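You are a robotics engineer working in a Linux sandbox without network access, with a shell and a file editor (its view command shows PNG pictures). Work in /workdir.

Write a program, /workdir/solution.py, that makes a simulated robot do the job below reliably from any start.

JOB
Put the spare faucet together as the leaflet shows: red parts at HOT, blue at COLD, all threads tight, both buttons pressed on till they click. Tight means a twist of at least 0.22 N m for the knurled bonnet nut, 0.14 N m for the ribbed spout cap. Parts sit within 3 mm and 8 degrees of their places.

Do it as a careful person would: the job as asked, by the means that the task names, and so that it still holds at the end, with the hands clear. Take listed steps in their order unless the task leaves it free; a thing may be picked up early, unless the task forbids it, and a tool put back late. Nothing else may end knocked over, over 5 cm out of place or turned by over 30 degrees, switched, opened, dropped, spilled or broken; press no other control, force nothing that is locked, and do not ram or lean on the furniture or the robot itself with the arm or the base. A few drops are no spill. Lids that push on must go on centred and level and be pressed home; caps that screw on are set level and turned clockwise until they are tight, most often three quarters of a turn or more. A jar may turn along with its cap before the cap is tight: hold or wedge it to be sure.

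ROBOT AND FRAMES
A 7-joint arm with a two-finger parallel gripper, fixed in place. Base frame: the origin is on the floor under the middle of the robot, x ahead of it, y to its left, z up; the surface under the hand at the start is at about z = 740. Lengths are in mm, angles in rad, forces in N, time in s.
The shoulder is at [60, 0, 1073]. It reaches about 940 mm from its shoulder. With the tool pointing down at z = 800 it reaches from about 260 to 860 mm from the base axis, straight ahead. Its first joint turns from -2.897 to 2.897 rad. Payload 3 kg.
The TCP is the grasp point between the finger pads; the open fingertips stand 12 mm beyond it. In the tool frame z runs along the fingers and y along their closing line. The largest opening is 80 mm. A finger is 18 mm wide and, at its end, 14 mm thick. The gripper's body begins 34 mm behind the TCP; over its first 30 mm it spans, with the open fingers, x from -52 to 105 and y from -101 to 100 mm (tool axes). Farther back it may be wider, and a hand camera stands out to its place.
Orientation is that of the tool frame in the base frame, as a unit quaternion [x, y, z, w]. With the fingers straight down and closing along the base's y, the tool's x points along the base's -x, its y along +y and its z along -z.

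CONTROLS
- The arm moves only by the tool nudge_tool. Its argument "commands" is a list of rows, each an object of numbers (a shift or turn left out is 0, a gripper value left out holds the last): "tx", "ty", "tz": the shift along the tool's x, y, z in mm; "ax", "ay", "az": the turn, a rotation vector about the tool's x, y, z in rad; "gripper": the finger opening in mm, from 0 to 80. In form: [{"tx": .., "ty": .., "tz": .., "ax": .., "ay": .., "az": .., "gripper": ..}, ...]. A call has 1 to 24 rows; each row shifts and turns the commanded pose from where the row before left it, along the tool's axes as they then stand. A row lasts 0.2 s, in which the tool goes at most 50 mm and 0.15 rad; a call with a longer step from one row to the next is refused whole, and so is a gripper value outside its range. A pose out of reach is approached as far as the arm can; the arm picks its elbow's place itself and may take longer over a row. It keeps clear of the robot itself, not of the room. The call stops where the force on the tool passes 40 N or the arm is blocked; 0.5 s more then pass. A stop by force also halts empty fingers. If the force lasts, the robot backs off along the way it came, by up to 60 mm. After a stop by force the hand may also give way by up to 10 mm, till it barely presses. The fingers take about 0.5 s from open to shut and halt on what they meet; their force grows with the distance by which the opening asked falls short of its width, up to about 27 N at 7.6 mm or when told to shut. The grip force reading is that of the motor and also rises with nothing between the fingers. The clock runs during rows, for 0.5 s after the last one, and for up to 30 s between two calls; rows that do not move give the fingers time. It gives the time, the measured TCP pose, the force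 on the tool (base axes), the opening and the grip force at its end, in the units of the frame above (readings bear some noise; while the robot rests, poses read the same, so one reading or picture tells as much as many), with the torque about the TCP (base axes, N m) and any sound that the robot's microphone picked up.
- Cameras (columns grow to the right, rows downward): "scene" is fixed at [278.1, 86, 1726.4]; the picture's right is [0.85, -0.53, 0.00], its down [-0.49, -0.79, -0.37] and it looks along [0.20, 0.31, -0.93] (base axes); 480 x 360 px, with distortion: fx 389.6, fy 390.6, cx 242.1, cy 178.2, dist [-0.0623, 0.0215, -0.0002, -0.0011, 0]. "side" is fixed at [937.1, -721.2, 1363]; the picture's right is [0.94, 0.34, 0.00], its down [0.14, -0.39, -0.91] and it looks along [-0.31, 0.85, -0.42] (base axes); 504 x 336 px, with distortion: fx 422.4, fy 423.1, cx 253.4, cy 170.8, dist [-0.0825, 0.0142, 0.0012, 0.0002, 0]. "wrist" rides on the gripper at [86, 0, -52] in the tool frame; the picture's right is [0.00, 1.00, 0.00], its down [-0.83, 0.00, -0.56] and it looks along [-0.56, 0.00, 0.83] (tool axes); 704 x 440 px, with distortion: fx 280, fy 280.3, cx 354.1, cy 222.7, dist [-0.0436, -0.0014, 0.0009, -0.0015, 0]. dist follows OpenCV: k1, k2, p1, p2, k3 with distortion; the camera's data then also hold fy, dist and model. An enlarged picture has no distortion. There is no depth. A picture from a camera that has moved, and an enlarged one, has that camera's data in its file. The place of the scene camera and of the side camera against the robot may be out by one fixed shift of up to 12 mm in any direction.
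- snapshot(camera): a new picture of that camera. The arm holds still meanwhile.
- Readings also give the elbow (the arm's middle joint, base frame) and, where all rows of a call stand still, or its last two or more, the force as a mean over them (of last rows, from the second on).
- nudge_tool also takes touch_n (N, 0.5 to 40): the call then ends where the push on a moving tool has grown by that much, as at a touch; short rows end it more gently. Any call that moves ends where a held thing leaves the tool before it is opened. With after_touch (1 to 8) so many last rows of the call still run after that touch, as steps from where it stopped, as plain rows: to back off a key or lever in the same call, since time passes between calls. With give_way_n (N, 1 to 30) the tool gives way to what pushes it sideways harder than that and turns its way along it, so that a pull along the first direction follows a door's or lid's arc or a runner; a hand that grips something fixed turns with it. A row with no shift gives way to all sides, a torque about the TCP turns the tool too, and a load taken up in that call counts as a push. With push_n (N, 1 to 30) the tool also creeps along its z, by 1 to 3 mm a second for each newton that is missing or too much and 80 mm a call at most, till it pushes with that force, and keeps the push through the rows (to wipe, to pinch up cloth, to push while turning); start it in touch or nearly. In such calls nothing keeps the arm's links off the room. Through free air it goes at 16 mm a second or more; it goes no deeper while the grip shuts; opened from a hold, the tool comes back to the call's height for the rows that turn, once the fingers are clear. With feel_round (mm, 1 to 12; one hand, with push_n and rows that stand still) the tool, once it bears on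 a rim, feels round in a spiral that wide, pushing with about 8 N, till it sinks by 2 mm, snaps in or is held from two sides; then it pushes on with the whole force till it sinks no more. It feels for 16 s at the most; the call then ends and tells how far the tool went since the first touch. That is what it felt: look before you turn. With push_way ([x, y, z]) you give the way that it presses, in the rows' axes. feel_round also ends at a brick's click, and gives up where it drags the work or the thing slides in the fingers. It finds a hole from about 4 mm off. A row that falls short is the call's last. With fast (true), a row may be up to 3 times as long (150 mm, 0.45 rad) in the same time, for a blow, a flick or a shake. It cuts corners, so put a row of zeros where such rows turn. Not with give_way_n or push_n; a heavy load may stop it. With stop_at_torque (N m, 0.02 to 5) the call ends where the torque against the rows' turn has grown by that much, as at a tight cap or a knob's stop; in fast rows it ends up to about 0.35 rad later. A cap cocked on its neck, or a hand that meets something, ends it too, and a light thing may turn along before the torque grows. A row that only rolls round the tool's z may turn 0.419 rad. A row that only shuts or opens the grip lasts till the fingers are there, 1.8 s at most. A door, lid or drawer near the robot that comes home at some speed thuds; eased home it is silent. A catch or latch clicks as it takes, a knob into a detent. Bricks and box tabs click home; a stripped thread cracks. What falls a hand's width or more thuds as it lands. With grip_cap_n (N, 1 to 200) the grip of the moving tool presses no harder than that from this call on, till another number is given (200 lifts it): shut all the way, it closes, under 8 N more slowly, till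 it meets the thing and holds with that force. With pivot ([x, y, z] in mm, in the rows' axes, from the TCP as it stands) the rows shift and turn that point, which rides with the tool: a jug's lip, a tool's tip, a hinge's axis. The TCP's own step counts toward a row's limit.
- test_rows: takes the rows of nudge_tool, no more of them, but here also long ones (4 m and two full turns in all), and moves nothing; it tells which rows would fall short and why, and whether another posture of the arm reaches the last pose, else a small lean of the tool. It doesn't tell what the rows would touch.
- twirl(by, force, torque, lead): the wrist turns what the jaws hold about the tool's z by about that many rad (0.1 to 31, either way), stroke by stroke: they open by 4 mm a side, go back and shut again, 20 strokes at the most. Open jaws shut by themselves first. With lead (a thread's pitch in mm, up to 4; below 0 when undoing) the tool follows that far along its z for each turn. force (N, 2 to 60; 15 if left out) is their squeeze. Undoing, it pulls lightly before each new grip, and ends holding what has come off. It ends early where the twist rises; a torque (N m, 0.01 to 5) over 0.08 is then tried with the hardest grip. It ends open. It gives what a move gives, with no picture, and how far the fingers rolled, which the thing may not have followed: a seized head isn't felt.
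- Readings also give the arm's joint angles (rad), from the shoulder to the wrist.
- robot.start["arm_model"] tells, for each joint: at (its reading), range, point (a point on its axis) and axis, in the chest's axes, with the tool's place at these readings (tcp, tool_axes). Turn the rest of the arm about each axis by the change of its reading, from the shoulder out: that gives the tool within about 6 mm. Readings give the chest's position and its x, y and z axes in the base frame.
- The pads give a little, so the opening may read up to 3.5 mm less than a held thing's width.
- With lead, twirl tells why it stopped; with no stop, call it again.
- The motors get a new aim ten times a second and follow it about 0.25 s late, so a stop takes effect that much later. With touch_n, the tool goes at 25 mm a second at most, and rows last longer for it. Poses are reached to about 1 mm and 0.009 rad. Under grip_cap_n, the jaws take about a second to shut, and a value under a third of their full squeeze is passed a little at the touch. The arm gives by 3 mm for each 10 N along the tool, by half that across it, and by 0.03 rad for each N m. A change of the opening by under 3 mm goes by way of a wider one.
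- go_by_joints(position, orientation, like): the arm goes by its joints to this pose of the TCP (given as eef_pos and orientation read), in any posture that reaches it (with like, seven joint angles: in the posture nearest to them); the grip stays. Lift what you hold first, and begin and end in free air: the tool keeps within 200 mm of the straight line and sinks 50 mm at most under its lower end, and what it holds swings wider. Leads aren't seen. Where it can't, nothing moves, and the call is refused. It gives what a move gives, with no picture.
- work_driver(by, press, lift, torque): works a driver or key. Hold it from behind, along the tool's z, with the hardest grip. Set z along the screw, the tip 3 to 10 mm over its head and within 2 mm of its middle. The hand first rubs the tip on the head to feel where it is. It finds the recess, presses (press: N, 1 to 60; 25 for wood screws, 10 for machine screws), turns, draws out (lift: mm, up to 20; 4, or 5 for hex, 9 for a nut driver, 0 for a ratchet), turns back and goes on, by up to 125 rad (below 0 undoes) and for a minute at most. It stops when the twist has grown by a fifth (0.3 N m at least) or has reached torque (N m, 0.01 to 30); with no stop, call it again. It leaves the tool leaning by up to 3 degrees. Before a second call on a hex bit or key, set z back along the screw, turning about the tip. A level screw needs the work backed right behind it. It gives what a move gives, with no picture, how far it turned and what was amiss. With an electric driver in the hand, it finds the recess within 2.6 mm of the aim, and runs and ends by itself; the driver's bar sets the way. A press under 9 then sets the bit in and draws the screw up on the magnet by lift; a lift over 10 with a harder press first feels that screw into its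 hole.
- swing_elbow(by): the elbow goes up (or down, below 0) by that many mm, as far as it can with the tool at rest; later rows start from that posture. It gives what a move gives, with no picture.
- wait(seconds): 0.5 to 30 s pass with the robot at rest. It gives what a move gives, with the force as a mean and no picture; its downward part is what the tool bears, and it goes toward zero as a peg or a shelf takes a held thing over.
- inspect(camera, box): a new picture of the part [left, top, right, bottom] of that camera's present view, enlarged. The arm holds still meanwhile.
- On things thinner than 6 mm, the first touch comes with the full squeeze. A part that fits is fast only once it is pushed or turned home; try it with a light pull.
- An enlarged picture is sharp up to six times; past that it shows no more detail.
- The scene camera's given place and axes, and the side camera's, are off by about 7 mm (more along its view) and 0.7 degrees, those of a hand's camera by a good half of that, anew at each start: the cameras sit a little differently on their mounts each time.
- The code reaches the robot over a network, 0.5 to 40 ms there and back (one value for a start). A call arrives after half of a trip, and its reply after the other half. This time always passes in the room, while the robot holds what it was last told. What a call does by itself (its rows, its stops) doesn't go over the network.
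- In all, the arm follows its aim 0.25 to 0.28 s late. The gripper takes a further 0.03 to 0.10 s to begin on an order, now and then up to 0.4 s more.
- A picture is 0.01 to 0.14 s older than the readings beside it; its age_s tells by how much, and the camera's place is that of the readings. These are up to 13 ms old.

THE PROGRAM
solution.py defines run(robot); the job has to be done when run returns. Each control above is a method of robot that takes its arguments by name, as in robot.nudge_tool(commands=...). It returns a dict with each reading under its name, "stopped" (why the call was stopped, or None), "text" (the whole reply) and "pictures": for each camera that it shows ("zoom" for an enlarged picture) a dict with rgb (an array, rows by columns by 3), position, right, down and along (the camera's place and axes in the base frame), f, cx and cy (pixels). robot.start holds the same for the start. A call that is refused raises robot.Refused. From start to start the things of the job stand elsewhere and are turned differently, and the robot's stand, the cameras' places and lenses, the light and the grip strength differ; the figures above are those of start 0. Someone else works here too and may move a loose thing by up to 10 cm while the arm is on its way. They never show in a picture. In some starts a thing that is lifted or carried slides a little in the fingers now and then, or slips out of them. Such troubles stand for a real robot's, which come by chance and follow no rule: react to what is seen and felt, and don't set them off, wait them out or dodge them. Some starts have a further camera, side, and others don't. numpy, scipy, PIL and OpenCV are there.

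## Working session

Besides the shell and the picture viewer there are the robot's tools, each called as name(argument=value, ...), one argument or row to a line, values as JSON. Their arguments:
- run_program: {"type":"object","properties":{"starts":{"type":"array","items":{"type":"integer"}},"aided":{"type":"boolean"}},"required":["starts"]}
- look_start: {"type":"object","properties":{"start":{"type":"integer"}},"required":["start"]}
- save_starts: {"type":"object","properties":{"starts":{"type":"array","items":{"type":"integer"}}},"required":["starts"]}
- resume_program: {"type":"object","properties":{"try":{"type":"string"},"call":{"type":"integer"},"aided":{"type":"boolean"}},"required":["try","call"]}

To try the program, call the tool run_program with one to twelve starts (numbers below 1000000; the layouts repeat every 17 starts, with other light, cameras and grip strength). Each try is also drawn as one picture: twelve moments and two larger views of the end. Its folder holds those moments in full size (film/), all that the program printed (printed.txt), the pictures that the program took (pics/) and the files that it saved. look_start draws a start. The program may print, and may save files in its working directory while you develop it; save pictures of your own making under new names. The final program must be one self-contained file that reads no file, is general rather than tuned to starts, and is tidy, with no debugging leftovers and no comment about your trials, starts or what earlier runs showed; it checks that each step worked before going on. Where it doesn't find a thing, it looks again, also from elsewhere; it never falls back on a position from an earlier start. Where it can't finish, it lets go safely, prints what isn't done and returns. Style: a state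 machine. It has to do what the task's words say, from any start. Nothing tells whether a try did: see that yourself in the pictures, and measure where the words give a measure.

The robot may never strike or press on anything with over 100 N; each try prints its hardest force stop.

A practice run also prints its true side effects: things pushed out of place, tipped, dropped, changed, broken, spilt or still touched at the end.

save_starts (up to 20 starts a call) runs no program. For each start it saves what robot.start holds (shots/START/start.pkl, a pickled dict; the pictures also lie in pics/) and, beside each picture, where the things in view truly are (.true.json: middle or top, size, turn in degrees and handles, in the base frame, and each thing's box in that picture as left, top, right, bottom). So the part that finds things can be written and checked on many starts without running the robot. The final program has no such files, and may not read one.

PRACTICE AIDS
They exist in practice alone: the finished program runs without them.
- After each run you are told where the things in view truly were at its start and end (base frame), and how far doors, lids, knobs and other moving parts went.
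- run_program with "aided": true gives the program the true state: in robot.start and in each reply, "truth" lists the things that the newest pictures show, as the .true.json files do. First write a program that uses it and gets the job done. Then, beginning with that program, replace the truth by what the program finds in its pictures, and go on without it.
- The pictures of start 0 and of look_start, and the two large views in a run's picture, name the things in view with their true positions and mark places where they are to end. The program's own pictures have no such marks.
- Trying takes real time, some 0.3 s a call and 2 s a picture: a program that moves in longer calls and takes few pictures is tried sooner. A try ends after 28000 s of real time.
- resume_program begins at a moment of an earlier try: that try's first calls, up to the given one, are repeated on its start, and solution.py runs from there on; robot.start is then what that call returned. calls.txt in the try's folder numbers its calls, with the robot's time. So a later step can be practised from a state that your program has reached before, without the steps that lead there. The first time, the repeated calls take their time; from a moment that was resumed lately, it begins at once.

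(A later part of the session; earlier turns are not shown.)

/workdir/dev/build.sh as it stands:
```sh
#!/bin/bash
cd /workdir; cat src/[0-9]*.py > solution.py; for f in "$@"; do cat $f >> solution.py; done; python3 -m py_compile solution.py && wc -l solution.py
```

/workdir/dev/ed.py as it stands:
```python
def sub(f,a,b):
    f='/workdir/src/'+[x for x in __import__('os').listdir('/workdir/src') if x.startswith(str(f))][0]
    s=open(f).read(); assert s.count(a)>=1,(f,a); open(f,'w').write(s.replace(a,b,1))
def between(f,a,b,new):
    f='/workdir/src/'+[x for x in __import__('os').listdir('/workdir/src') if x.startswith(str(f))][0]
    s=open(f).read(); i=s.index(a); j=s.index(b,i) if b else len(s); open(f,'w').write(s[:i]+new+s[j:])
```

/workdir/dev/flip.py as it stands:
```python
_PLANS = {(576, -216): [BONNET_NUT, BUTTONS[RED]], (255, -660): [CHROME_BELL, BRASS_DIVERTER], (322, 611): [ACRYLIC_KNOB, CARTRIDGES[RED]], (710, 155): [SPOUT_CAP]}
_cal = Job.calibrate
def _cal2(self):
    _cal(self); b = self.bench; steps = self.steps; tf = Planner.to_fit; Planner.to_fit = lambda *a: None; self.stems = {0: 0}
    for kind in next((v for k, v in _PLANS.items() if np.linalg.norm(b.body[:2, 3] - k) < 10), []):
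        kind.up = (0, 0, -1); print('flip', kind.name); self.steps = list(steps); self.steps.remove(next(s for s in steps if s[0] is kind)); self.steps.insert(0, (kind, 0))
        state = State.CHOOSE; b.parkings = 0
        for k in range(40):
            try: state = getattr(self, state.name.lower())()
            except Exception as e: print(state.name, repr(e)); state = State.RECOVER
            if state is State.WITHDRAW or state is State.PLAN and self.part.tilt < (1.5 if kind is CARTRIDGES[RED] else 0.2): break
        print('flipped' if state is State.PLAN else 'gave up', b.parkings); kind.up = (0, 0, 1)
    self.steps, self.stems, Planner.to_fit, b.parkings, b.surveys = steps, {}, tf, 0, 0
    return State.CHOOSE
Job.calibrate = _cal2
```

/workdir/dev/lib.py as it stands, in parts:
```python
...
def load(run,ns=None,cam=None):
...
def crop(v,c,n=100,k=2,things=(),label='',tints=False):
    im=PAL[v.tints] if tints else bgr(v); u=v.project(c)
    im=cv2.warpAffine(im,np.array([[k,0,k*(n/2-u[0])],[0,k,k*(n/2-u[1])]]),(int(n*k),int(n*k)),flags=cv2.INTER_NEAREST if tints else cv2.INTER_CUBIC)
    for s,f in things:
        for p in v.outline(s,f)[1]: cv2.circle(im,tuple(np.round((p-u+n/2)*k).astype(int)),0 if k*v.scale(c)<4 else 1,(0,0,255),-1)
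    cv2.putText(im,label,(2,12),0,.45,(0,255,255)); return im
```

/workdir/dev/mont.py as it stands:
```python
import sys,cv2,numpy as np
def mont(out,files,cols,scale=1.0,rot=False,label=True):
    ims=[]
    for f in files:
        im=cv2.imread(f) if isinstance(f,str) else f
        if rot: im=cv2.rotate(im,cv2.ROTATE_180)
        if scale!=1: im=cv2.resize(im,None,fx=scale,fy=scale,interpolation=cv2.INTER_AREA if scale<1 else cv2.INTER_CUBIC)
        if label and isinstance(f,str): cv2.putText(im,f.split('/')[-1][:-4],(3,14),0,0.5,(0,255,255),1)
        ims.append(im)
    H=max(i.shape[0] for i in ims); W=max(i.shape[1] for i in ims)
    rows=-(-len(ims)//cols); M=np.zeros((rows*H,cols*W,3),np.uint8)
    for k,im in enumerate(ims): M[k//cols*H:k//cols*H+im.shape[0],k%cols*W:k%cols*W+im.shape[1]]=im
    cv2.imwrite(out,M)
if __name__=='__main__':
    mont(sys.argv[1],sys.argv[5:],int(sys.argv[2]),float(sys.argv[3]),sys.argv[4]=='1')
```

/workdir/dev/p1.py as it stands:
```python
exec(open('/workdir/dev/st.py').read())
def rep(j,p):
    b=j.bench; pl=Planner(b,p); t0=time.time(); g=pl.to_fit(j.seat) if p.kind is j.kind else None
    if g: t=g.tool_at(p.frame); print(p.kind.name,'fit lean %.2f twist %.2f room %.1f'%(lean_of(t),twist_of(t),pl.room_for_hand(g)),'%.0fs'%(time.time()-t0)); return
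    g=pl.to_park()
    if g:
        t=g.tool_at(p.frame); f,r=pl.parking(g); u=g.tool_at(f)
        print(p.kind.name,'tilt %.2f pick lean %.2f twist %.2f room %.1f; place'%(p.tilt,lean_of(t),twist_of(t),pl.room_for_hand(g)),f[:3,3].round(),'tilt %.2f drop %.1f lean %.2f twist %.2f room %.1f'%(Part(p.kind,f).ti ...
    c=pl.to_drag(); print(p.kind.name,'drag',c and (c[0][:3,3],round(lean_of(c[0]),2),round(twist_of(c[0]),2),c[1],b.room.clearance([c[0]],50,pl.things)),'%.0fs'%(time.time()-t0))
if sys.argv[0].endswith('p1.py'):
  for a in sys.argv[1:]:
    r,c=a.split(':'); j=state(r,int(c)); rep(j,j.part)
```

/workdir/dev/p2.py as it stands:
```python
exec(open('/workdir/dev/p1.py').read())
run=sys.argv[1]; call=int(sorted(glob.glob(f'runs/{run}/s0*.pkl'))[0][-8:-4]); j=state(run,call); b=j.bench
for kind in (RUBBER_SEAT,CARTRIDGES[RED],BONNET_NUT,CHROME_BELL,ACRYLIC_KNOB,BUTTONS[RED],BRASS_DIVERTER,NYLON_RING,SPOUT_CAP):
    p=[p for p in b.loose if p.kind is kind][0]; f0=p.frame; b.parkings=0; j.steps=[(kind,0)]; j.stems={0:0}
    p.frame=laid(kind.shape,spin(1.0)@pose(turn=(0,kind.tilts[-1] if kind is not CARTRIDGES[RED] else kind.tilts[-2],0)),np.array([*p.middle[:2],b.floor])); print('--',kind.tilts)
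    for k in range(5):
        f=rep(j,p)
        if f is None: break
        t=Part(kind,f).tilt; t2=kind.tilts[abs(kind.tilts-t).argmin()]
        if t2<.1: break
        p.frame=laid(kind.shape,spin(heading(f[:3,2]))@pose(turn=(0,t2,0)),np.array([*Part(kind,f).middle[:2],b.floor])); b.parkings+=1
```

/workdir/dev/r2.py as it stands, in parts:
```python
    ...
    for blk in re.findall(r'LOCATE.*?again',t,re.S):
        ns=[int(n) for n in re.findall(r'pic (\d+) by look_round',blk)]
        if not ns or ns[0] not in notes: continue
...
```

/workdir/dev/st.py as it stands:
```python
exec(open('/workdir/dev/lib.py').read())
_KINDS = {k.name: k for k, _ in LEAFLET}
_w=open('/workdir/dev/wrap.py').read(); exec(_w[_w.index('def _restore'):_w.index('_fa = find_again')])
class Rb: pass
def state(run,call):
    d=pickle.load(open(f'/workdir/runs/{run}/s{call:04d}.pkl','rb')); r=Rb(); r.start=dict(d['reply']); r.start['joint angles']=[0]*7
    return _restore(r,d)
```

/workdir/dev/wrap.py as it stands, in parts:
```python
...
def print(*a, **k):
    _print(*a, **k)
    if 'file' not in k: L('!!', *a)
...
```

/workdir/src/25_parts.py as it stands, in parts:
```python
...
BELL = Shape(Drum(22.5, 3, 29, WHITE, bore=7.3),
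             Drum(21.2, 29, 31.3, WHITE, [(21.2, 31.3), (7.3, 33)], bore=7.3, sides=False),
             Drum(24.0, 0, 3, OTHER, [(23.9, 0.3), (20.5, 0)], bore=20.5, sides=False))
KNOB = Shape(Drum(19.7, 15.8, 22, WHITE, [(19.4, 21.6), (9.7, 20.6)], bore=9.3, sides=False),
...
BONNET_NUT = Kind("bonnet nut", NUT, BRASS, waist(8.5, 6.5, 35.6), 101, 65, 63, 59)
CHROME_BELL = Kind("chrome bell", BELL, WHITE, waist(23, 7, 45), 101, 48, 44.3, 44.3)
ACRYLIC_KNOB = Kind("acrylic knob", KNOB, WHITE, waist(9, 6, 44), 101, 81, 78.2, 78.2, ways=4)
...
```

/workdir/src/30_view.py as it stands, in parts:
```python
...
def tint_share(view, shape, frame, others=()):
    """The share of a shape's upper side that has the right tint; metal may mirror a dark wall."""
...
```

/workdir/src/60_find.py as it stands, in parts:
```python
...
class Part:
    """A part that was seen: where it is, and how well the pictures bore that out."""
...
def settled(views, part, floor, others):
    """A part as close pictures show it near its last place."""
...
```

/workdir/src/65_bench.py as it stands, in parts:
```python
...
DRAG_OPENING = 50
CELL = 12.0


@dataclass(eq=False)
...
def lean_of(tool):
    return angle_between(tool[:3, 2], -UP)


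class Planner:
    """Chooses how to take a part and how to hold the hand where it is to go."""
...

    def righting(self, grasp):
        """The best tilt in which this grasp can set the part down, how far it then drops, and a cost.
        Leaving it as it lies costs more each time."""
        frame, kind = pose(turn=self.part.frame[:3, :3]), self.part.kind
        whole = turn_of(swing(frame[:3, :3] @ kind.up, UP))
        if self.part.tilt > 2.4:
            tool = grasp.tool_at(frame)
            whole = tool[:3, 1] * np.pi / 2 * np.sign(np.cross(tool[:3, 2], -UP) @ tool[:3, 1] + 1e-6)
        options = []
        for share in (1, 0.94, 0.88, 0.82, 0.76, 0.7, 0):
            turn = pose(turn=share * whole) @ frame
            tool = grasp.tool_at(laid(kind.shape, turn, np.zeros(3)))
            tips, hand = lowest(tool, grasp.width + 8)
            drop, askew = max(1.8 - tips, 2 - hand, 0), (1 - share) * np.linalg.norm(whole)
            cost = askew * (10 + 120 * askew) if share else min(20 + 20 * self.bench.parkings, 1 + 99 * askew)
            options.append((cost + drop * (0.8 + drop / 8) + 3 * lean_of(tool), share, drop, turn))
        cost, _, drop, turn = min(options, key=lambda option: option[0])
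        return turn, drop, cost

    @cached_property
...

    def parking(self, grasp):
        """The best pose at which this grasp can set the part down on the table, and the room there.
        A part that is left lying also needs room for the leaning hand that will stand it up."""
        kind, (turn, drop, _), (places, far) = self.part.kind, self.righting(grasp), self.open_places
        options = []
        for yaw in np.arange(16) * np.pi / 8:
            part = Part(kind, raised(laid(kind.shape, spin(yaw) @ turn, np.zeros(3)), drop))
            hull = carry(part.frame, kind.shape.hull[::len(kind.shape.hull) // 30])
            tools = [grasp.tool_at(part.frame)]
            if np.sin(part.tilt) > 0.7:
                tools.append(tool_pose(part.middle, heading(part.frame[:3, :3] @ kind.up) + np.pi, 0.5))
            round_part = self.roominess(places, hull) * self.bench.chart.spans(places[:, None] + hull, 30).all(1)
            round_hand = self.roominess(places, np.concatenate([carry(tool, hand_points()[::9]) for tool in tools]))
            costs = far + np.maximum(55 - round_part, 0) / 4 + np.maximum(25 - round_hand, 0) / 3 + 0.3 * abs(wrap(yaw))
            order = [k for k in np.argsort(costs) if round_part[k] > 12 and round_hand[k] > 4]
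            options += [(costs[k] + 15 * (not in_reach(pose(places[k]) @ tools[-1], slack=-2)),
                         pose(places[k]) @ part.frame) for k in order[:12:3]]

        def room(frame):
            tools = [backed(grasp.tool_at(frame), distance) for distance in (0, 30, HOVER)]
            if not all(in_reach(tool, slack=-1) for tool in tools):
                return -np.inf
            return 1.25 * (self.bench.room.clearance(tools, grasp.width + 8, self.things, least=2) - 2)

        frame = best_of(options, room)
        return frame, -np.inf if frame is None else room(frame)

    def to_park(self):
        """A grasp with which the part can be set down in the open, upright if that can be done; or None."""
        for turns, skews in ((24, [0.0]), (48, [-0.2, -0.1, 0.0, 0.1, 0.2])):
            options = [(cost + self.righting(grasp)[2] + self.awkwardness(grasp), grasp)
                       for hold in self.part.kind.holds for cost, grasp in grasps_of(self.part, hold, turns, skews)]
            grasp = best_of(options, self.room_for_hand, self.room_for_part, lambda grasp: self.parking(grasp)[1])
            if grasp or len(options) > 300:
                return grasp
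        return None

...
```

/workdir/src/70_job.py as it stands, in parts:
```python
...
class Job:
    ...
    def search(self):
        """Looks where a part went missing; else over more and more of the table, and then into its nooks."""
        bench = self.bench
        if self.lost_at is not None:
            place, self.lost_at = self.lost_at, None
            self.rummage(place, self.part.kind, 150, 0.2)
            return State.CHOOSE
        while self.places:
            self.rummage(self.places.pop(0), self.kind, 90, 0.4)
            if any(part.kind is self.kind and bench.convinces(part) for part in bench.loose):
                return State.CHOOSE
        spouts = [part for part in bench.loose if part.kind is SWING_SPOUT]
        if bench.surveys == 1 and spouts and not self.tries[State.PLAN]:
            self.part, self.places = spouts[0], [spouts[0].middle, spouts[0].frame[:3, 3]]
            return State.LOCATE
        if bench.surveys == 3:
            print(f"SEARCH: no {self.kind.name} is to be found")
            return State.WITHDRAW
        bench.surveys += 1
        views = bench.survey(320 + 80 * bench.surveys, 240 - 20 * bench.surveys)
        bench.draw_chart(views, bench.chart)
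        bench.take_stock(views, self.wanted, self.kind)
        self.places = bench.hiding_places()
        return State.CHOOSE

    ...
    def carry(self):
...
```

```bash
cd /workdir && python3 - <<'E'
exec(open('dev/ed.py').read())
sub(65,'''    def righting(self, grasp):
        """The best tilt in which this grasp can set the part down, how far it then drops, and a cost.
''','''    def rightings(self, grasp):
        """The (cost, tilt, drop) with which this grasp can set the part down, the best first.
''')
sub(65,'''3 * lean_of(tool), share, drop, turn))
        cost, _, drop, turn = min(options, key=lambda option: option[0])
        return turn, drop, cost
''','''3 * lean_of(tool), turn, drop))
        return sorted(options, key=lambda option: option[0])
''')
sub(65,"    def parking(self, grasp):","    def parking(self, grasp, rank=0):")
sub(65,"kind, (turn, drop, _), (places, far) = self.part.kind, self.righting(grasp), self.open_places","kind, (_, turn, drop), (places, far) = self.part.kind, self.rightings(grasp)[rank], self.open_places")
sub(65,"self.righting(grasp)[2]","self.rightings(grasp)[0][0]")
sub(65,"for share in (1, 0.94, 0.88, 0.82, 0.76, 0.7, 0):","for share in RIGHTING_SHARES:")
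sub(65,"CELL = 12.0\n","CELL = 12.0\nRIGHTING_SHARES = (1, 0.94, 0.88, 0.82, 0.76, 0.7, 0)\n")
sub(70,'''        bench = self.bench
        goal = Planner(bench, self.part).parking(self.grip)[0]
''','''        bench, planner = self.bench, Planner(self.bench, self.part)
        goals = (planner.parking(self.grip, rank)[0] for rank in range(len(RIGHTING_SHARES)))
        goal = next((goal for goal in goals if goal is not None), None)
''')
E
sed -i 's/pl.righting(g)\[1\]/pl.rightings(g)[0][2]/' dev/p1.py
for r in 026_start3 026_start6 027_start14; do python3 dev/p2.py $r | awk '/^--/{printf "\n"; next}{for(i=1;i<=NF;i++){if($i=="tilt"||$i=="lean")printf "%s%s ", substr($i,1,1),$(i+1)}; printf "%s| ",$NF}' & done; wait; sed -n '/!! flip chrome/,/!! flip div/p' runs/027_start6/log.txt | grep -v "^    t\|^   stock [^c]\|body\|cpu" | sed "s/'size': \[[^]]*\], //; s/'foot_top_z.*//; s/chrome bell//; s/ by look_round//; s/ by look_at/a/; s/by survey//;s/  */ /g" | tr '\n' ' ' | sed 's/LOCATE/\nLOC/g; s/ pic //g' | cut -c1-420
```

```text
t1.57 l0.00 t1.57 l0.00 2s| t1.57 l0.85 t0.19 l0.53 2s| 
t1.85 l0.00 t1.85 l0.00 7s| t1.85 l0.38 t0.22 l1.25 2s| 
t3.14 l0.47 t1.67 l1.00 3s| t1.57 l0.57 t0.19 l0.81 2s| 
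t3.14 l0.09 t3.14 l0.09 5s| t3.14 l0.85 t1.67 l0.62 4s| t1.64 l0.19 t0.30 l1.16 2s| 
t3.14 l0.57 t1.57 l1.00 3s| t1.57 l0.57 t0.19 l0.81 1s| 
t3.14 l0.38 t1.85 l0.91 7s| t1.57 l0.47 t0.19 l0.91 2s| 
t3.14 l0.00 t3.14 l0.00 4s| t3.14 l0.38 t1.85 l0.91 5s| t1.57 l0.19 t0.28 l1.10 1s| 
t1.57 l0.00 t1.57 l0.00 2s| t1.57 l0.57 t0.19 l0.81 2s| 
t3.14 l0.47 t1.76 l0.91 4s| t1.57 l0.38 t0.28 l0.91 2s| 
t1.57 l0.00 t1.57 l0.00 2s| t1.57 l0.76 t0.28 l0.53 2s| 
t1.85 l0.38 t0.22 l1.25 8s| 
t3.14 l0.47 t1.67 l1.00 5s| t1.57 l0.38 t0.28 l0.91 2s| 
t3.14 l0.85 t1.67 l0.62 4s| t1.64 l0.46 t0.20 l1.07 2s| 
t3.14 l0.57 t1.57 l1.00 4s| t1.57 l0.38 t0.28 l0.91 2s| 
t3.14 l0.76 t1.85 l0.53 5s| t1.57 l0.66 t0.38 l0.53 2s| 
t3.14 l0.28 t3.14 l0.28 8s| t3.14 l0.66 t1.95 l0.53 7s| t1.57 l0.00 t0.47 l1.10 2s| 
t1.57 l0.00 t1.57 l0.00 2s| t1.57 l0.47 t0.28 l0.81 2s| 
t3.14 l0.09 t3.14 l0.09 5s| t3.14 l0.47 t1.76 l0.91 3s| t1.57 l0.88 t0.19 l0.54 1s| 
t1.57 l0.00 t1.57 l0.00 2s| t1.57 l0.47 t0.28 l0.81 1s| 
t1.85 l0.00 t1.85 l0.00 2s| t1.85 l0.19 t0.33 l1.33 4s| 
t3.14 l0.38 t1.76 l1.00 4s| t1.57 l0.38 t1.57 l0.38 2s| t1.57 l0.28 t0.47 l1.02 2s| 
t3.14 l0.19 t3.14 l0.19 8s| t3.14 l0.38 t1.76 l1.00 7s| t1.64 l0.38 t0.20 l1.06 2s| 
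t3.14 l0.85 t1.67 l0.62 4s| t1.57 l0.00 t1.57 l0.00 1s| t1.57 l0.57 t0.19 l0.81 1s| 
t3.14 l0.19 t3.14 l0.19 5s| t3.14 l0.76 t1.85 l0.53 5s| t1.57 l0.32 t0.47 l0.93 2s| 
t3.14 l0.85 t1.76 l0.53 4s| t1.57 l0.47 t1.57 l0.47 5s| t1.57 l0.19 t0.28 l1.10 2s| 
t1.57 l0.54 t1.57 l0.54 3s| t1.57 l0.46 t0.28 l0.92 2s| 
t3.14 l0.38 t1.76 l1.00 3s| t1.57 l0.57 t0.09 l0.91 1s| !! flip  CHOOSE call63 
LOC call63 29 30 31  again [0.1 0.11 0.34] 0.84  => part [ 226.7 -739.57 740.98] yaw0.5 tilt0.4 h0.3 score 0.84 TRUE d[-0.41 0.37 -0.37] {'yaw': -84.0, 'tilt': 0,  PLAN call69  => held [-0.12 0. 30. ] [ 0.01 -0. -1. ] 59 parks APPROACH call69 32a GRASP call73 33a  => held [ 0.14 0.03 29.29] [ 0. -0. -1.] 59 parks PARK call79 34a  inhand [0. 0. 0.] [0. 0. 0.] 0.62 -> 0.62 35 36 37  stock [ -36.13 -471.02 740.64] yaw-0
LOC call91 38 39 40  again [ 0.13 -0.03 0.05] 0.88  => part [ -35.9 -471.09 740.69] yaw0.1 tilt0.4 h0.1 score 0.88 TRUE d[-0. -0.05 -0.66] {'yaw': -84.0, 'tilt': 0,  PLAN call98  => held [14.22 0. 29.14] [-0.54 -0. -0.84] 59 parks APPROACH call98 41a GRASP call102 42a  => held [14.52 0.03 27.75] [-0.55 0. -0.84] 59 parks PARK call107 43a  inhand [0. 0. 0.] [0. 0. 0.] 0.50 -> 0.50 !! PARK Trouble('a move fell short (o
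LOC call127 48 49 50  again [ 0.05 -0.1 0.04] 0.86  => part [ -20.59 -431.87 740.68] yaw0.2 tilt0.5 h0.0 score 0.86 TRUE d[ 0.29 0.15 -0.67] {'yaw': 110.0, 'tilt': 0,  PLAN call133  => held [14.22 0. 28.85] [-0.55 -0. -0.84] 59 parks APPROACH call133 51a GRASP call137 52a  => held [13.7 0.01 28.08] [-0.55 -0. -0.84] 59 parks PARK call146 53a  inhand [0. 0. 0.] [0. 0. 0.] 0.62 -> 0.62 54 55 56  stock [ 509.27 -701.29 
LOC call160 57 58  again [ 0.26 -0.05 -0.41] 0.76  => part [ 509.43 -701.18 740.23] yaw-0.3 tilt0.7 h-0.4 score 0.76 TRUE d[ 0.52 -0.34 -1.12] {'yaw': -17.0, 'tilt': 0,  PLAN call164  => held [ 9.55 -0. 30.29] [-0.38 0. -0.92] 59 parks APPROACH call164 59a GRASP call167 60a  => held [ 9.06 -0.04 29.14] [-0.38 -0. -0.92] 59 parks PARK call176 61a  inhand [0. 0. 0.] [0. 0. 0.] 0.56 -> 0.56 62 63 64  stock [ 449.62 -405
LOC call189 65 66 67  again [ 0.09 0.38 -0.34] 0.52  => part [ 449.62 -405.77 764.92] yaw-74.6 tilt94.0 h24.3 score 0.53 TRUE d[ 0.48 -0.72 0.82] {'yaw': -147.0, 'tilt': 94,  SEARCH call197 68 69 70  stock [ 449.72 -405.5 764.64] yaw-74.4 tilt93.5 0.51  stock [ -26.93 -439.27 764.86] yaw150.3 tilt93.5 0.37 CHOOSE call203 
LOC call203 71 72 73  again [ 0.03 0.14 -0.33] 0.54  => part [ 449.72 -405.5 764.64] yaw-74.4 tilt93.5 h24.0 score 0.51 TRUE d[ 0.52 -0.46 0.68] {'yaw': -147.0, 'tilt': 94,  SEARCH call211 74 75 76  stock [ -26.93 -439.27 764.86] yaw150.3 tilt93.5 0.37 CHOOSE call218 
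LOC call218 77 78 79  again [ 0.87 0.04 -0.8 ] 0.48  => part [ -26.93 -439.27 764.86] yaw150.3 tilt93.5 h24.2 score 0.37 TRUE d[-1.36 0.01 1.91] {'yaw': -114.0, 'tilt': 94,  SEARCH call224 80 81 82  stock [ -27.16 -439.65 765.11] yaw151.7 tilt94.0 0.39 CHOOSE call230 
LOC call230 83 84 85  again [ 0.95 0.12 -0.77] 0.51  => part [ -27.16 -439.65 765.11] yaw151.7 tilt94.0 h24.5 score 0.39 TRUE d[-1.41 -0.05 2.02] {'yaw': -114.0, 'tilt': 94,  SEARCH call236 86 87 88 CHOOSE call242 !! gave up 4 !! flip diverter 
```

```bash
cd /workdir && grep -h "again\|=> part" runs/027_start14/log.txt runs/027_start3/log.txt runs/027_start15/log.txt | grep -v "'tilt': [01]," | grep "=> part" | sed "s/'size': \[[^]]*\], //; s/'foot_top_z.*//; s/\[[^]]*\]//; s/  */ /g" | head -16; python3 - <<'E'
exec(open('/workdir/dev/lib.py').read())
notes=pickle.load(open('runs/027_start6/notes.pkl','rb'))
mont('view/a.png',[crop(v,carry(notes[v.number][1],BELL.middle),330,1.3,[(BELL,notes[v.number][1])]) for v in load('027_start6',[65,66,67,77,78,79])],3)
E
```

```text
 => part acrylic knob yaw168.8 tilt89.6 h21.3 score 0.87 TRUE d[-0.12 0.22 0.15] {'yaw': -11.0, 'tilt': 90, 
 => part acrylic knob yaw136.2 tilt179.8 h21.3 score 0.84 TRUE d[0.44 0.09 0.06] {'yaw': -44.0, 'tilt': 180, 
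 => part red cartridge yaw-57.2 tilt106.4 h15.9 score 0.81 TRUE d[-0.69 -0.24 0.1 ] {'yaw': -57.0, 'tilt': 106, 
 => part red cartridge yaw-57.2 tilt106.5 h16.2 score 0.78 TRUE d[-0.66 -0.37 0.39] {'yaw': -57.0, 'tilt': 106, 
 => part red cartridge yaw29.5 tilt107.0 h15.7 score 0.75 TRUE d[ 0.3 -0.78 0.64] {'yaw': 29.0, 'tilt': 106, 
 => part bonnet nut yaw-2.2 tilt179.6 h13.4 score 0.90 TRUE d[ 0.4 -0.38 -0.08] {'yaw': 180.0, 'tilt': 180, 
 => part red button yaw-58.2 tilt89.4 h8.8 score 0.92 TRUE d[-0.53 0.52 0.4 ] {'yaw': 31.0, 'tilt': 90, 
 => part red button yaw16.4 tilt179.3 h13.5 score 0.89 TRUE d[-0.13 0.2 0.27] {'yaw': 89.0, 'tilt': 180, 
 => part bonnet nut yaw-2.3 tilt180.0 h13.3 score 0.90 TRUE d[ 0.4 -0.39 -0.12] {'yaw': 180.0, 'tilt': 180, 
 => part bonnet nut yaw135.5 tilt84.5 h16.8 score 0.74 TRUE d[-0.16 0.32 0.01] {'yaw': -131.0, 'tilt': 96, 
 => part bonnet nut yaw-0.6 tilt179.8 h13.0 score 0.92 TRUE d[-0.09 0.51 -0.5 ] {'yaw': -141.0, 'tilt': 180, 
 => part bonnet nut yaw7.8 tilt89.6 h17.6 score 0.81 TRUE d[ 0.51 -0.08 0.2 ] {'yaw': -121.0, 'tilt': 90, 
 => part red button yaw16.7 tilt179.4 h13.5 score 0.89 TRUE d[-0.23 0.26 0.32] {'yaw': 89.0, 'tilt': 180, 
 => part red button yaw84.8 tilt91.3 h9.3 score 0.81 TRUE d[ 0.01 -0.04 0.71] {'yaw': 167.0, 'tilt': 90, 
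 => part spout yaw20.4 tilt12.6 h2.9 score 0.84 TRUE d[-0.15 -0.6 -1.51] {'yaw': 111.0, 'tilt': 12, 
 => part spout yaw134.6 tilt0.0 h53.5 score 0.75 TRUE d[7.08 6.98 1.54] {'yaw': -128.0, 'tilt': 2, 
```

View /workdir/view/a.png

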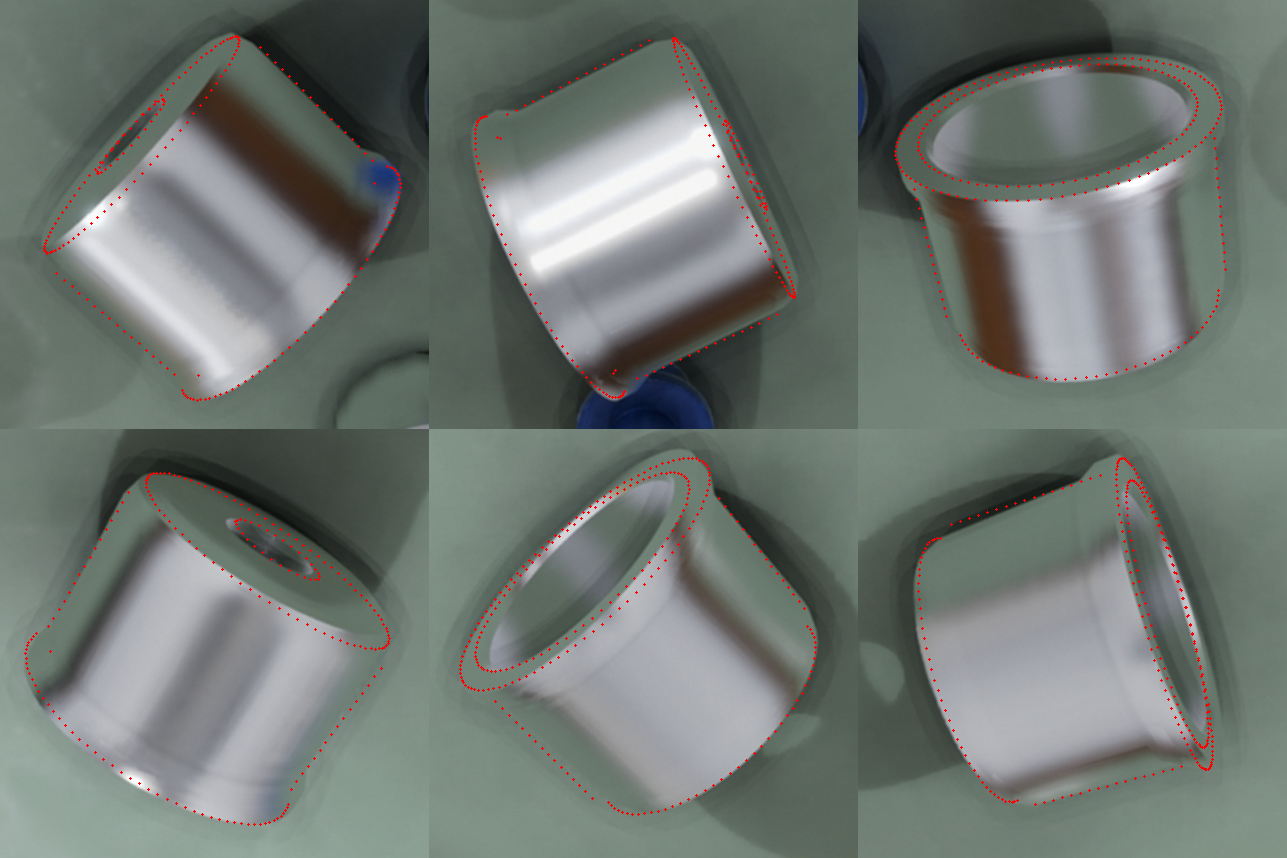

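```bash
cd /workdir && python3 - <<'E'
exec(open('/workdir/dev/lib.py').read())
notes=pickle.load(open('runs/027_start6/notes.pkl','rb')); S=[(load('027_start6',[n,n+1,n+2]),notes[n][1]) for n in (65,77)]
def sc(): return np.array([settled(vs,Part(CHROME_BELL,f),740,[]).score for vs,f in S])
for r in (19,19.3,19.6):
    BELL.pieces[2].rims=[(23.9,.3),(r,0.2)]; print(r,sc())
BELL.pieces[2].rims=[(23.9,.3),(19.3,0.2)]
for r in (22,22.25): BELL.pieces[0].radius=r; print(r,sc())
print([[round(tint_share(v,BELL,f),2) for v in vs] for vs,f in S])
E
python3 - <<'E'
exec(open('/workdir/dev/ed.py').read())
sub(25,"(20.5, 0)], bore=20.5","(19.3, 0.2)], bore=19.3")
E
sed -i 's/(576, -216): \[BONNET_NUT, BUTTONS\[RED\]\], //; s/, (710, 155): \[SPOUT_CAP\]//' dev/flip.py; rm -rf runs/*/pics; dev/build.sh dev/wrap.py dev/flip.py
```

```text
19 [0.57 0.6 ]
19.3 [0.58 0.61]
19.6 [0.54 0.6 ]
22 [0.6 0.6]
22.25 [0.6  0.61]
[[1.0, 0.93, 0.94], [1.0, 0.87, 0.97]]
2473 solution.py
```

run_program(
  starts=[6,14,5,16,2,8],
  aided=true,
)

```text
start 6: the program ran to its end; ended at 1125 s after 603 calls; force stops 0; side effects: none; picture: runs/028_start6/film.png
truly, at the start (base frame, mm): rubber seat middle [434.0, -522.0, 745.0], turned -133.0 degrees; red cartridge middle [262.0, -560.0, 763.0], turned -160.0 degrees; chrome bell middle [509.0, -701.0, 757.0], turned -17.0 degrees; acrylic knob middle [367.0, -394.0, 751.0], turned 89.0 degrees; rubber seat middle [29.0, -530.0, 745.0], turned 74.0 degrees; blue cartridge middle [492.0, -400.0, 763.0], turned 0.0 degrees; chrome bell middle [227.0, -740.0, 757.0], turned -84.0 degrees; acrylic knob middle [5.0, -612.0, 751.0], turned -17.0 degrees; brass diverter middle [180.0, -520.0, 755.0], turned -65.0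 degrees; nylon ring middle [74.0, -388.0, 744.0], turned 165.0 degrees; swing spout middle [389.0, -598.0, 761.0], turned -110.0 degrees; knurled bonnet nut middle [529.0, -604.0, 747.0], turned -168.0 degrees; red button middle [540.0, -443.0, 747.0], turned -8.0 degrees; knurled bonnet nut middle [228.0, -397.0, 747.0], turned 123.0 degrees; blue button middle [16.0, -763.0, 747.0], turned -76.0 degrees; ribbed spout cap middle [451.0, -458.0, 751.0], turned -124.0 degrees
truly, at the end (base frame, mm): rubber seat middle [357.0, -660.0, 799.0], turned -148.0 degrees; red cartridge middle [262.0, -560.0, 763.0], turned -160.0 degrees; chrome bell middle [104.0, -547.0, 756.0], turned -18.0 degrees; acrylic knob middle [367.0, -394.0, 751.0], turned 89.0 degrees; rubber seat middle [357.0, -660.0, 789.0], turned 103.0 degrees; blue cartridge middle [492.0, -400.0, 763.0], turned 0.0 degrees; chrome bell middle [25.0, -464.0, 762.0], turned -63.0 degrees; acrylic knob middle [5.0, -612.0, 751.0], turned -17.0 degrees; brass diverter middle [419.0, -434.0, 746.0], turned -48.0 degrees; nylon ring middle [74.0, -388.0, 744.0], turned 165.0 degrees; swing spout middle [389.0, -598.0, 761.0], turned -110.0 degrees; knurled bonnet nut middle [529.0, -604.0, 747.0], turned -168.0 degrees; red button middle [540.0, -443.0, 747.0], turned -8.0 degrees; knurled bonnet nut middle [231.0, -396.0, 747.0], turned 122.0 degrees; blue button middle [16.0, -763.0, 747.0], turned -76.0 degrees; ribbed spout cap middle [451.0, -458.0, 751.0], turned -124.0 degrees
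flip chrome bell
flipped 4
flip diverter
flipped 3
CHECK: the rubber seat is not on its post
CHECK: the rubber seat sits too high
RETAKE: the fingers did not close on the rubber seat
CHECK: the rubber seat sits too high
RETAKE: the fingers did not close on the rubber seat
CHECK: the rubber seat sits too high
RETAKE: the fingers did not close on the rubber seat
CHECK: the rubber seat sits too high
RETAKE: the fingers did not close on the rubber seat
CHECK: the rubber seat sits too high
RETAKE: the fingers did not close on the rubber seat
CHECK: the rubber seat sits too high
RETAKE: the fingers did not close on the rubber seat
CHECK: the rubber seat sits too high
RETAKE: the fingers did not close on the rubber seat
CHECK: the rubber seat sits too high
RETAKE: the fingers did not close on the rubber seat
CHECK: the rubber seat sits too high
RETAKE: the fingers did not close on the rubber seat
CHECK: the rubber seat sits too high
RETAKE: the fingers did not close on the rubber seat
CHECK: the rubber seat sits too high
RETAKE: the fingers did not close on the rubber seat
Not done: rubber seat on the HOT post; rubber seat on the COLD post; red cartridge on the HOT post; blue cartridge on the COLD post; bonnet nut on the HOT post; bonnet nut on the COLD post; chrome bell on the HOT post; chrome bell on the COLD post; acrylic knob on the HOT post; acrylic knob on the COLD post; red button on the HOT post; blue button on the COLD post; diverter on the middle post; nylon ring on the middle post; spout on the middle post; spout cap on the middle post
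real 1148s cpu 189s pics 192 MB 373

start 14: the program ran to its end; ended at 647 s after 364 calls; force stops 0; side effects: none; picture: runs/028_start14/film.png
truly, at the start (base frame, mm): rubber seat middle [183.0, 756.0, 745.0], turned 178.0 degrees; red cartridge middle [556.0, 396.0, 763.0], turned 17.0 degrees; chrome bell middle [333.0, 723.0, 757.0], turned -131.0 degrees; acrylic knob middle [281.0, 488.0, 751.0], turned 48.0 degrees; rubber seat middle [166.0, 551.0, 745.0], turned 32.0 degrees; blue cartridge middle [265.0, 553.0, 763.0], turned 105.0 degrees; chrome bell middle [269.0, 350.0, 757.0], turned -116.0 degrees; acrylic knob middle [374.0, 306.0, 751.0], turned 117.0 degrees; brass diverter middle [-55.0, 605.0, 755.0], turned -107.0 degrees; nylon ring middle [147.0, 374.0, 744.0], turned -41.0 degrees; swing spout middle [40.0, 520.0, 761.0], turned -132.0 degrees; knurled bonnet nut middle [5.0, 696.0, 747.0], turned -78.0 degrees; red button middle [113.0, 703.0, 747.0], turned 121.0 degrees; knurled bonnet nut middle [322.0, 230.0, 747.0], turned -46.0 degrees; blue button middle [385.0, 442.0, 747.0], turned 2.0 degrees; ribbed spout cap middle [429.0, 613.0, 751.0], turned 145.0 degrees
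truly, at the end (base frame, mm): rubber seat middle [394.0, 540.0, 789.0], turned 168.0 degrees; red cartridge middle [115.0, 627.0, 749.0], turned 150.0 degrees; chrome bell middle [333.0, 723.0, 757.0], turned -131.0 degrees; acrylic knob middle [281.0, 488.0, 751.0], turned 48.0 degrees; rubber seat middle [250.0, 684.0, 789.0], turned 45.0 degrees; blue cartridge middle [265.0, 553.0, 763.0], turned 105.0 degrees; chrome bell middle [269.0, 350.0, 757.0], turned -116.0 degrees; acrylic knob middle [421.0, 353.0, 751.0], turned -18.0 degrees; brass diverter middle [-55.0, 605.0, 755.0], turned -107.0 degrees; nylon ring middle [147.0, 374.0, 744.0], turned -41.0 degrees; swing spout middle [40.0, 520.0, 761.0], turned -132.0 degrees; knurled bonnet nut middle [5.0, 696.0, 747.0], turned -78.0 degrees; red button middle [113.0, 703.0, 747.0], turned 121.0 degrees; knurled bonnet nut middle [322.0, 230.0, 747.0], turned -46.0 degrees; blue button middle [385.0, 442.0, 747.0], turned 2.0 degrees; ribbed spout cap middle [429.0, 613.0, 751.0], turned 145.0 degrees
flip acrylic knob
flipped 2
flip red cartridge
flipped 1
CHECK: the rubber seat sits too high
RETAKE: the fingers did not close on the rubber seat
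PARK: there is no clear way for the hand
PARK: there is no clear way for the hand
PARK: there is no clear way for the hand
PARK: there is no clear way for the hand
PARK: there is no clear way for the hand
PARK: there is no clear way for the hand
PARK: there is no clear way for the hand
PARK: there is no clear way for the hand
PARK: there is no clear way for the hand
PARK: there is no clear way for the hand
PARK: there is no clear way for the hand
Not done: red cartridge on the HOT post; blue cartridge on the COLD post; bonnet nut on the HOT post; bonnet nut on the COLD post; chrome bell on the HOT post; chrome bell on the COLD post; acrylic knob on the HOT post; acrylic knob on the COLD post; red button on the HOT post; blue button on the COLD post; diverter on the middle post; nylon ring on the middle post; spout on the middle post; spout cap on the middle post
real 793s cpu 147s pics 123 MB 384

start 5: the program ran to its end; ended at 2585 s after 1344 calls; force stops 0; side effects: mixer dome on the floor; washpump leaflet was pushed out of place; picture: runs/028_start5/film.png
truly, at the start (base frame, mm): rubber seat middle [453.0, 414.0, 745.0], turned 84.0 degrees; red cartridge middle [319.0, 32.0, 763.0], turned 175.0 degrees; chrome bell middle [630.0, 441.0, 757.0], turned -86.0 degrees; acrylic knob middle [528.0, 261.0, 751.0], turned 130.0 degrees; rubber seat middle [355.0, 237.0, 745.0], turned -26.0 degrees; blue cartridge middle [349.0, 539.0, 763.0], turned 25.0 degrees; chrome bell middle [706.0, -6.0, 757.0], turned -38.0 degrees; acrylic knob middle [557.0, -33.0, 751.0], turned 126.0 degrees; brass diverter middle [550.0, 86.0, 755.0], turned 25.0 degrees; nylon ring middle [706.0, 348.0, 744.0], turned 90.0 degrees; swing spout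 middle [700.0, 169.0, 761.0], turned -6.0 degrees; knurled bonnet nut middle [487.0, 464.0, 747.0], turned -77.0 degrees; red button middle [375.0, 421.0, 747.0], turned -97.0 degrees; knurled bonnet nut middle [493.0, 129.0, 747.0], turned -43.0 degrees; blue button middle [467.0, 42.0, 747.0], turned -151.0 degrees; ribbed spout cap middle [469.0, 343.0, 751.0], turned 177.0 degrees
truly, at the end (base frame, mm): rubber seat middle [610.0, 153.0, 789.0], turned 58.0 degrees; red cartridge middle [610.0, 357.0, 817.0], turned 177.0 degrees; chrome bell middle [610.0, 357.0, 801.0], turned -86.0 degrees; acrylic knob middle [611.0, 357.0, 829.0], turned 178.0 degrees; rubber seat middle [610.0, 356.0, 789.0], turned -25.0 degrees; blue cartridge middle [610.0, 153.0, 817.0], turned -1.0 degrees; chrome bell middle [611.0, 153.0, 801.0], turned -24.0 degrees; acrylic knob middle [610.0, 153.0, 829.0], turned 178.0 degrees; brass diverter middle [610.0, 255.0, 823.0], turned 40.0 degrees; nylon ring middle [610.0, 255.0, 789.0], turned 88.0 degrees; swing spout middle [537.0, 249.0, 824.0], turned -85.0 degrees; knurled bonnet nut middle [610.0, 357.0, 806.0], turned -101.0 degrees; red button middle [610.0, 357.0, 842.0], turned -112.0 degrees; knurled bonnet nut middle [610.0, 153.0, 806.0], turned -56.0 degrees; blue button middle [610.0, 153.0, 841.0], turned -136.0 degrees; ribbed spout cap middle [1069.0, -2209.0, 17.0], turned -73.0 degrees
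GRASP: a move fell short (stopped in row 4: the held thing left the tool; the commanded pose is now the measured one)
GRASP: the spout cap has slipped out of the fingers
CARRY: a move fell short (stopped in row 8: the held thing left the tool; the commanded pose is now the measured one)
CHECK: the spout cap is not on its post
Not done: spout cap on the middle post
real 2544s cpu 624s pics 455 MB 384

start 16: the program ran to its end; ended at 1121 s after 753 calls; force stops 1, the hardest at 40 N; side effects: none; picture: runs/028_start16/film.png
truly, at the start (base frame, mm): rubber seat middle [430.0, 595.0, 745.0], turned -138.0 degrees; red cartridge middle [513.0, -26.0, 763.0], turned 59.0 degrees; chrome bell middle [638.0, 556.0, 757.0], turned 71.0 degrees; acrylic knob middle [637.0, 241.0, 751.0], turned -169.0 degrees; rubber seat middle [282.0, 459.0, 745.0], turned 19.0 degrees; blue cartridge middle [451.0, 474.0, 763.0], turned -104.0 degrees; chrome bell middle [383.0, 162.0, 757.0], turned -91.0 degrees; acrylic knob middle [501.0, 38.0, 751.0], turned -86.0 degrees; brass diverter middle [432.0, 399.0, 755.0], turned -109.0 degrees; nylon ring middle [649.0, 400.0, 744.0], turned 136.0 degrees; swing spout middle [539.0, 516.0, 773.0], turned -9.0 degrees; knurled bonnet nut middle [362.0, 527.0, 747.0], turned -63.0 degrees; red button middle [295.0, 505.0, 747.0], turned -68.0 degrees; knurled bonnet nut middle [454.0, 291.0, 747.0], turned 15.0 degrees; blue button middle [579.0, 99.0, 747.0], turned -96.0 degrees; ribbed spout cap middle [250.0, 234.0, 751.0], turned -29.0 degrees
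truly, at the end (base frame, mm): rubber seat middle [560.0, 204.0, 789.0], turned -167.0 degrees; red cartridge middle [560.0, 407.0, 817.0], turned 89.0 degrees; chrome bell middle [560.0, 204.0, 801.0], turned 55.0 degrees; acrylic knob middle [560.0, 204.0, 829.0], turned -179.0 degrees; rubber seat middle [560.0, 407.0, 789.0], turned -4.0 degrees; blue cartridge middle [560.0, 203.0, 817.0], turned -90.0 degrees; chrome bell middle [560.0, 408.0, 801.0], turned -76.0 degrees; acrylic knob middle [560.0, 408.0, 829.0], turned -2.0 degrees; brass diverter middle [560.0, 305.0, 823.0], turned -124.0 degrees; nylon ring middle [560.0, 305.0, 789.0], turned 136.0 degrees; swing spout middle [486.0, 305.0, 824.0], turned -90.0 degrees; knurled bonnet nut middle [560.0, 407.0, 806.0], turned -91.0 degrees; red button middle [560.0, 407.0, 841.0], turned -98.0 degrees; knurled bonnet nut middle [560.0, 204.0, 806.0], turned -12.0 degrees; blue button middle [560.0, 203.0, 842.0], turned -81.0 degrees; ribbed spout cap middle [560.0, 305.0, 836.0], turned -60.0 degrees
INSERT: the chrome bell did not go on
The faucet is put together.
real 1340s cpu 130s pics 167 MB 383

start 2: the program ran to its end; ended at 1054 s after 705 calls; force stops 0; side effects: none; picture: runs/028_start2/film.png
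truly, at the start (base frame, mm): rubber seat middle [286.0, 323.0, 745.0], turned 61.0 degrees; red cartridge middle [480.0, 3.0, 763.0], turned -1.0 degrees; chrome bell middle [730.0, 579.0, 757.0], turned 117.0 degrees; acrylic knob middle [484.0, 580.0, 751.0], turned 58.0 degrees; rubber seat middle [684.0, 208.0, 745.0], turned 107.0 degrees; blue cartridge middle [673.0, 409.0, 763.0], turned 20.0 degrees; chrome bell middle [527.0, 61.0, 757.0], turned -74.0 degrees; acrylic knob middle [327.0, 16.0, 751.0], turned 28.0 degrees; brass diverter middle [293.0, 251.0, 755.0], turned -15.0 degrees; nylon ring middle [315.0, 549.0, 744.0], turned -67.0 degrees; swing spout middle [344.0, 481.0, 761.0], turned -98.0 degrees; knurled bonnet nut middle [291.0, 198.0, 747.0], turned 70.0 degrees; red button middle [652.0, 549.0, 747.0], turned -77.0 degrees; knurled bonnet nut middle [434.0, 223.0, 747.0], turned -139.0 degrees; blue button middle [463.0, 113.0, 747.0], turned 172.0 degrees; ribbed spout cap middle [378.0, 154.0, 751.0], turned 175.0 degrees
truly, at the end (base frame, mm): rubber seat middle [560.0, 203.0, 789.0], turned 30.0 degrees; red cartridge middle [560.0, 406.0, 817.0], turned 90.0 degrees; chrome bell middle [560.0, 203.0, 801.0], turned 173.0 degrees; acrylic knob middle [560.0, 407.0, 829.0], turned -1.0 degrees; rubber seat middle [560.0, 407.0, 789.0], turned 123.0 degrees; blue cartridge middle [560.0, 203.0, 817.0], turned 1.0 degrees; chrome bell middle [560.0, 407.0, 801.0], turned -44.0 degrees; acrylic knob middle [560.0, 204.0, 829.0], turned 2.0 degrees; brass diverter middle [560.0, 305.0, 823.0], turned -31.0 degrees; nylon ring middle [560.0, 305.0, 789.0], turned -97.0 degrees; swing spout middle [486.0, 305.0, 824.0], turned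 -90.0 degrees; knurled bonnet nut middle [560.0, 407.0, 806.0], turned 61.0 degrees; red button middle [560.0, 406.0, 841.0], turned -77.0 degrees; knurled bonnet nut middle [560.0, 203.0, 806.0], turned -165.0 degrees; blue button middle [560.0, 203.0, 841.0], turned 172.0 degrees; ribbed spout cap middle [560.0, 305.0, 836.0], turned 175.0 degrees
The faucet is put together.
real 1208s cpu 122s pics 169 MB 379

start 8: the program ran to its end; ended at 1098 s after 722 calls; force stops 0; side effects: none; picture: runs/028_start8/film.png
truly, at the start (base frame, mm): rubber seat middle [422.0, 410.0, 745.0], turned -90.0 degrees; red cartridge middle [543.0, 41.0, 763.0], turned -104.0 degrees; chrome bell middle [778.0, 234.0, 757.0], turned 174.0 degrees; acrylic knob middle [593.0, 305.0, 751.0], turned 62.0 degrees; rubber seat middle [591.0, 385.0, 745.0], turned -105.0 degrees; blue cartridge middle [798.0, 374.0, 763.0], turned -27.0 degrees; chrome bell middle [608.0, 19.0, 757.0], turned -55.0 degrees; acrylic knob middle [521.0, 98.0, 751.0], turned -101.0 degrees; brass diverter middle [596.0, 244.0, 755.0], turned 49.0 degrees; nylon ring middle [415.0, 473.0, 744.0], turned 37.0 degrees; swing spout middle [432.0, 302.0, 761.0], turned 166.0 degrees; knurled bonnet nut middle [599.0, 456.0, 747.0], turned 82.0 degrees; red button middle [545.0, 405.0, 747.0], turned 8.0 degrees; knurled bonnet nut middle [795.0, 168.0, 747.0], turned -116.0 degrees; blue button middle [421.0, 59.0, 747.0], turned -3.0 degrees; ribbed spout cap middle [797.0, 297.0, 751.0], turned 83.0 degrees
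truly, at the end (base frame, mm): rubber seat middle [710.0, 153.0, 789.0], turned -120.0 degrees; red cartridge middle [710.0, 357.0, 817.0], turned -94.0 degrees; chrome bell middle [710.0, 356.0, 801.0], turned -170.0 degrees; acrylic knob middle [710.0, 154.0, 829.0], turned 90.0 degrees; rubber seat middle [710.0, 357.0, 789.0], turned -104.0 degrees; chrome bell middle [711.0, 154.0, 801.0], turned -41.0 degrees; acrylic knob middle [710.0, 357.0, 829.0], turned -95.0 degrees; brass diverter middle [710.0, 255.0, 823.0], turned 46.0 degrees; nylon ring middle [710.0, 255.0, 789.0], turned 9.0 degrees; swing spout middle [636.0, 255.0, 824.0], turned -90.0 degrees; knurled bonnet nut middle [710.0, 357.0, 806.0], turned 57.0 degrees; red button middle [710.0, 357.0, 841.0], turned -8.0 degrees; knurled bonnet nut middle [710.0, 153.0, 806.0], turned -126.0 degrees; blue button middle [710.0, 154.0, 842.0], turned -4.0 degrees; ribbed spout cap middle [710.0, 255.0, 836.0], turned 83.0 degrees; wooden spout rest middle [510.0, 254.0, 760.0], turned 0.0 degrees
PRESS: a move fell short (out of reach)
The faucet is put together.
real 1229s cpu 119s pics 175 MB 364
```

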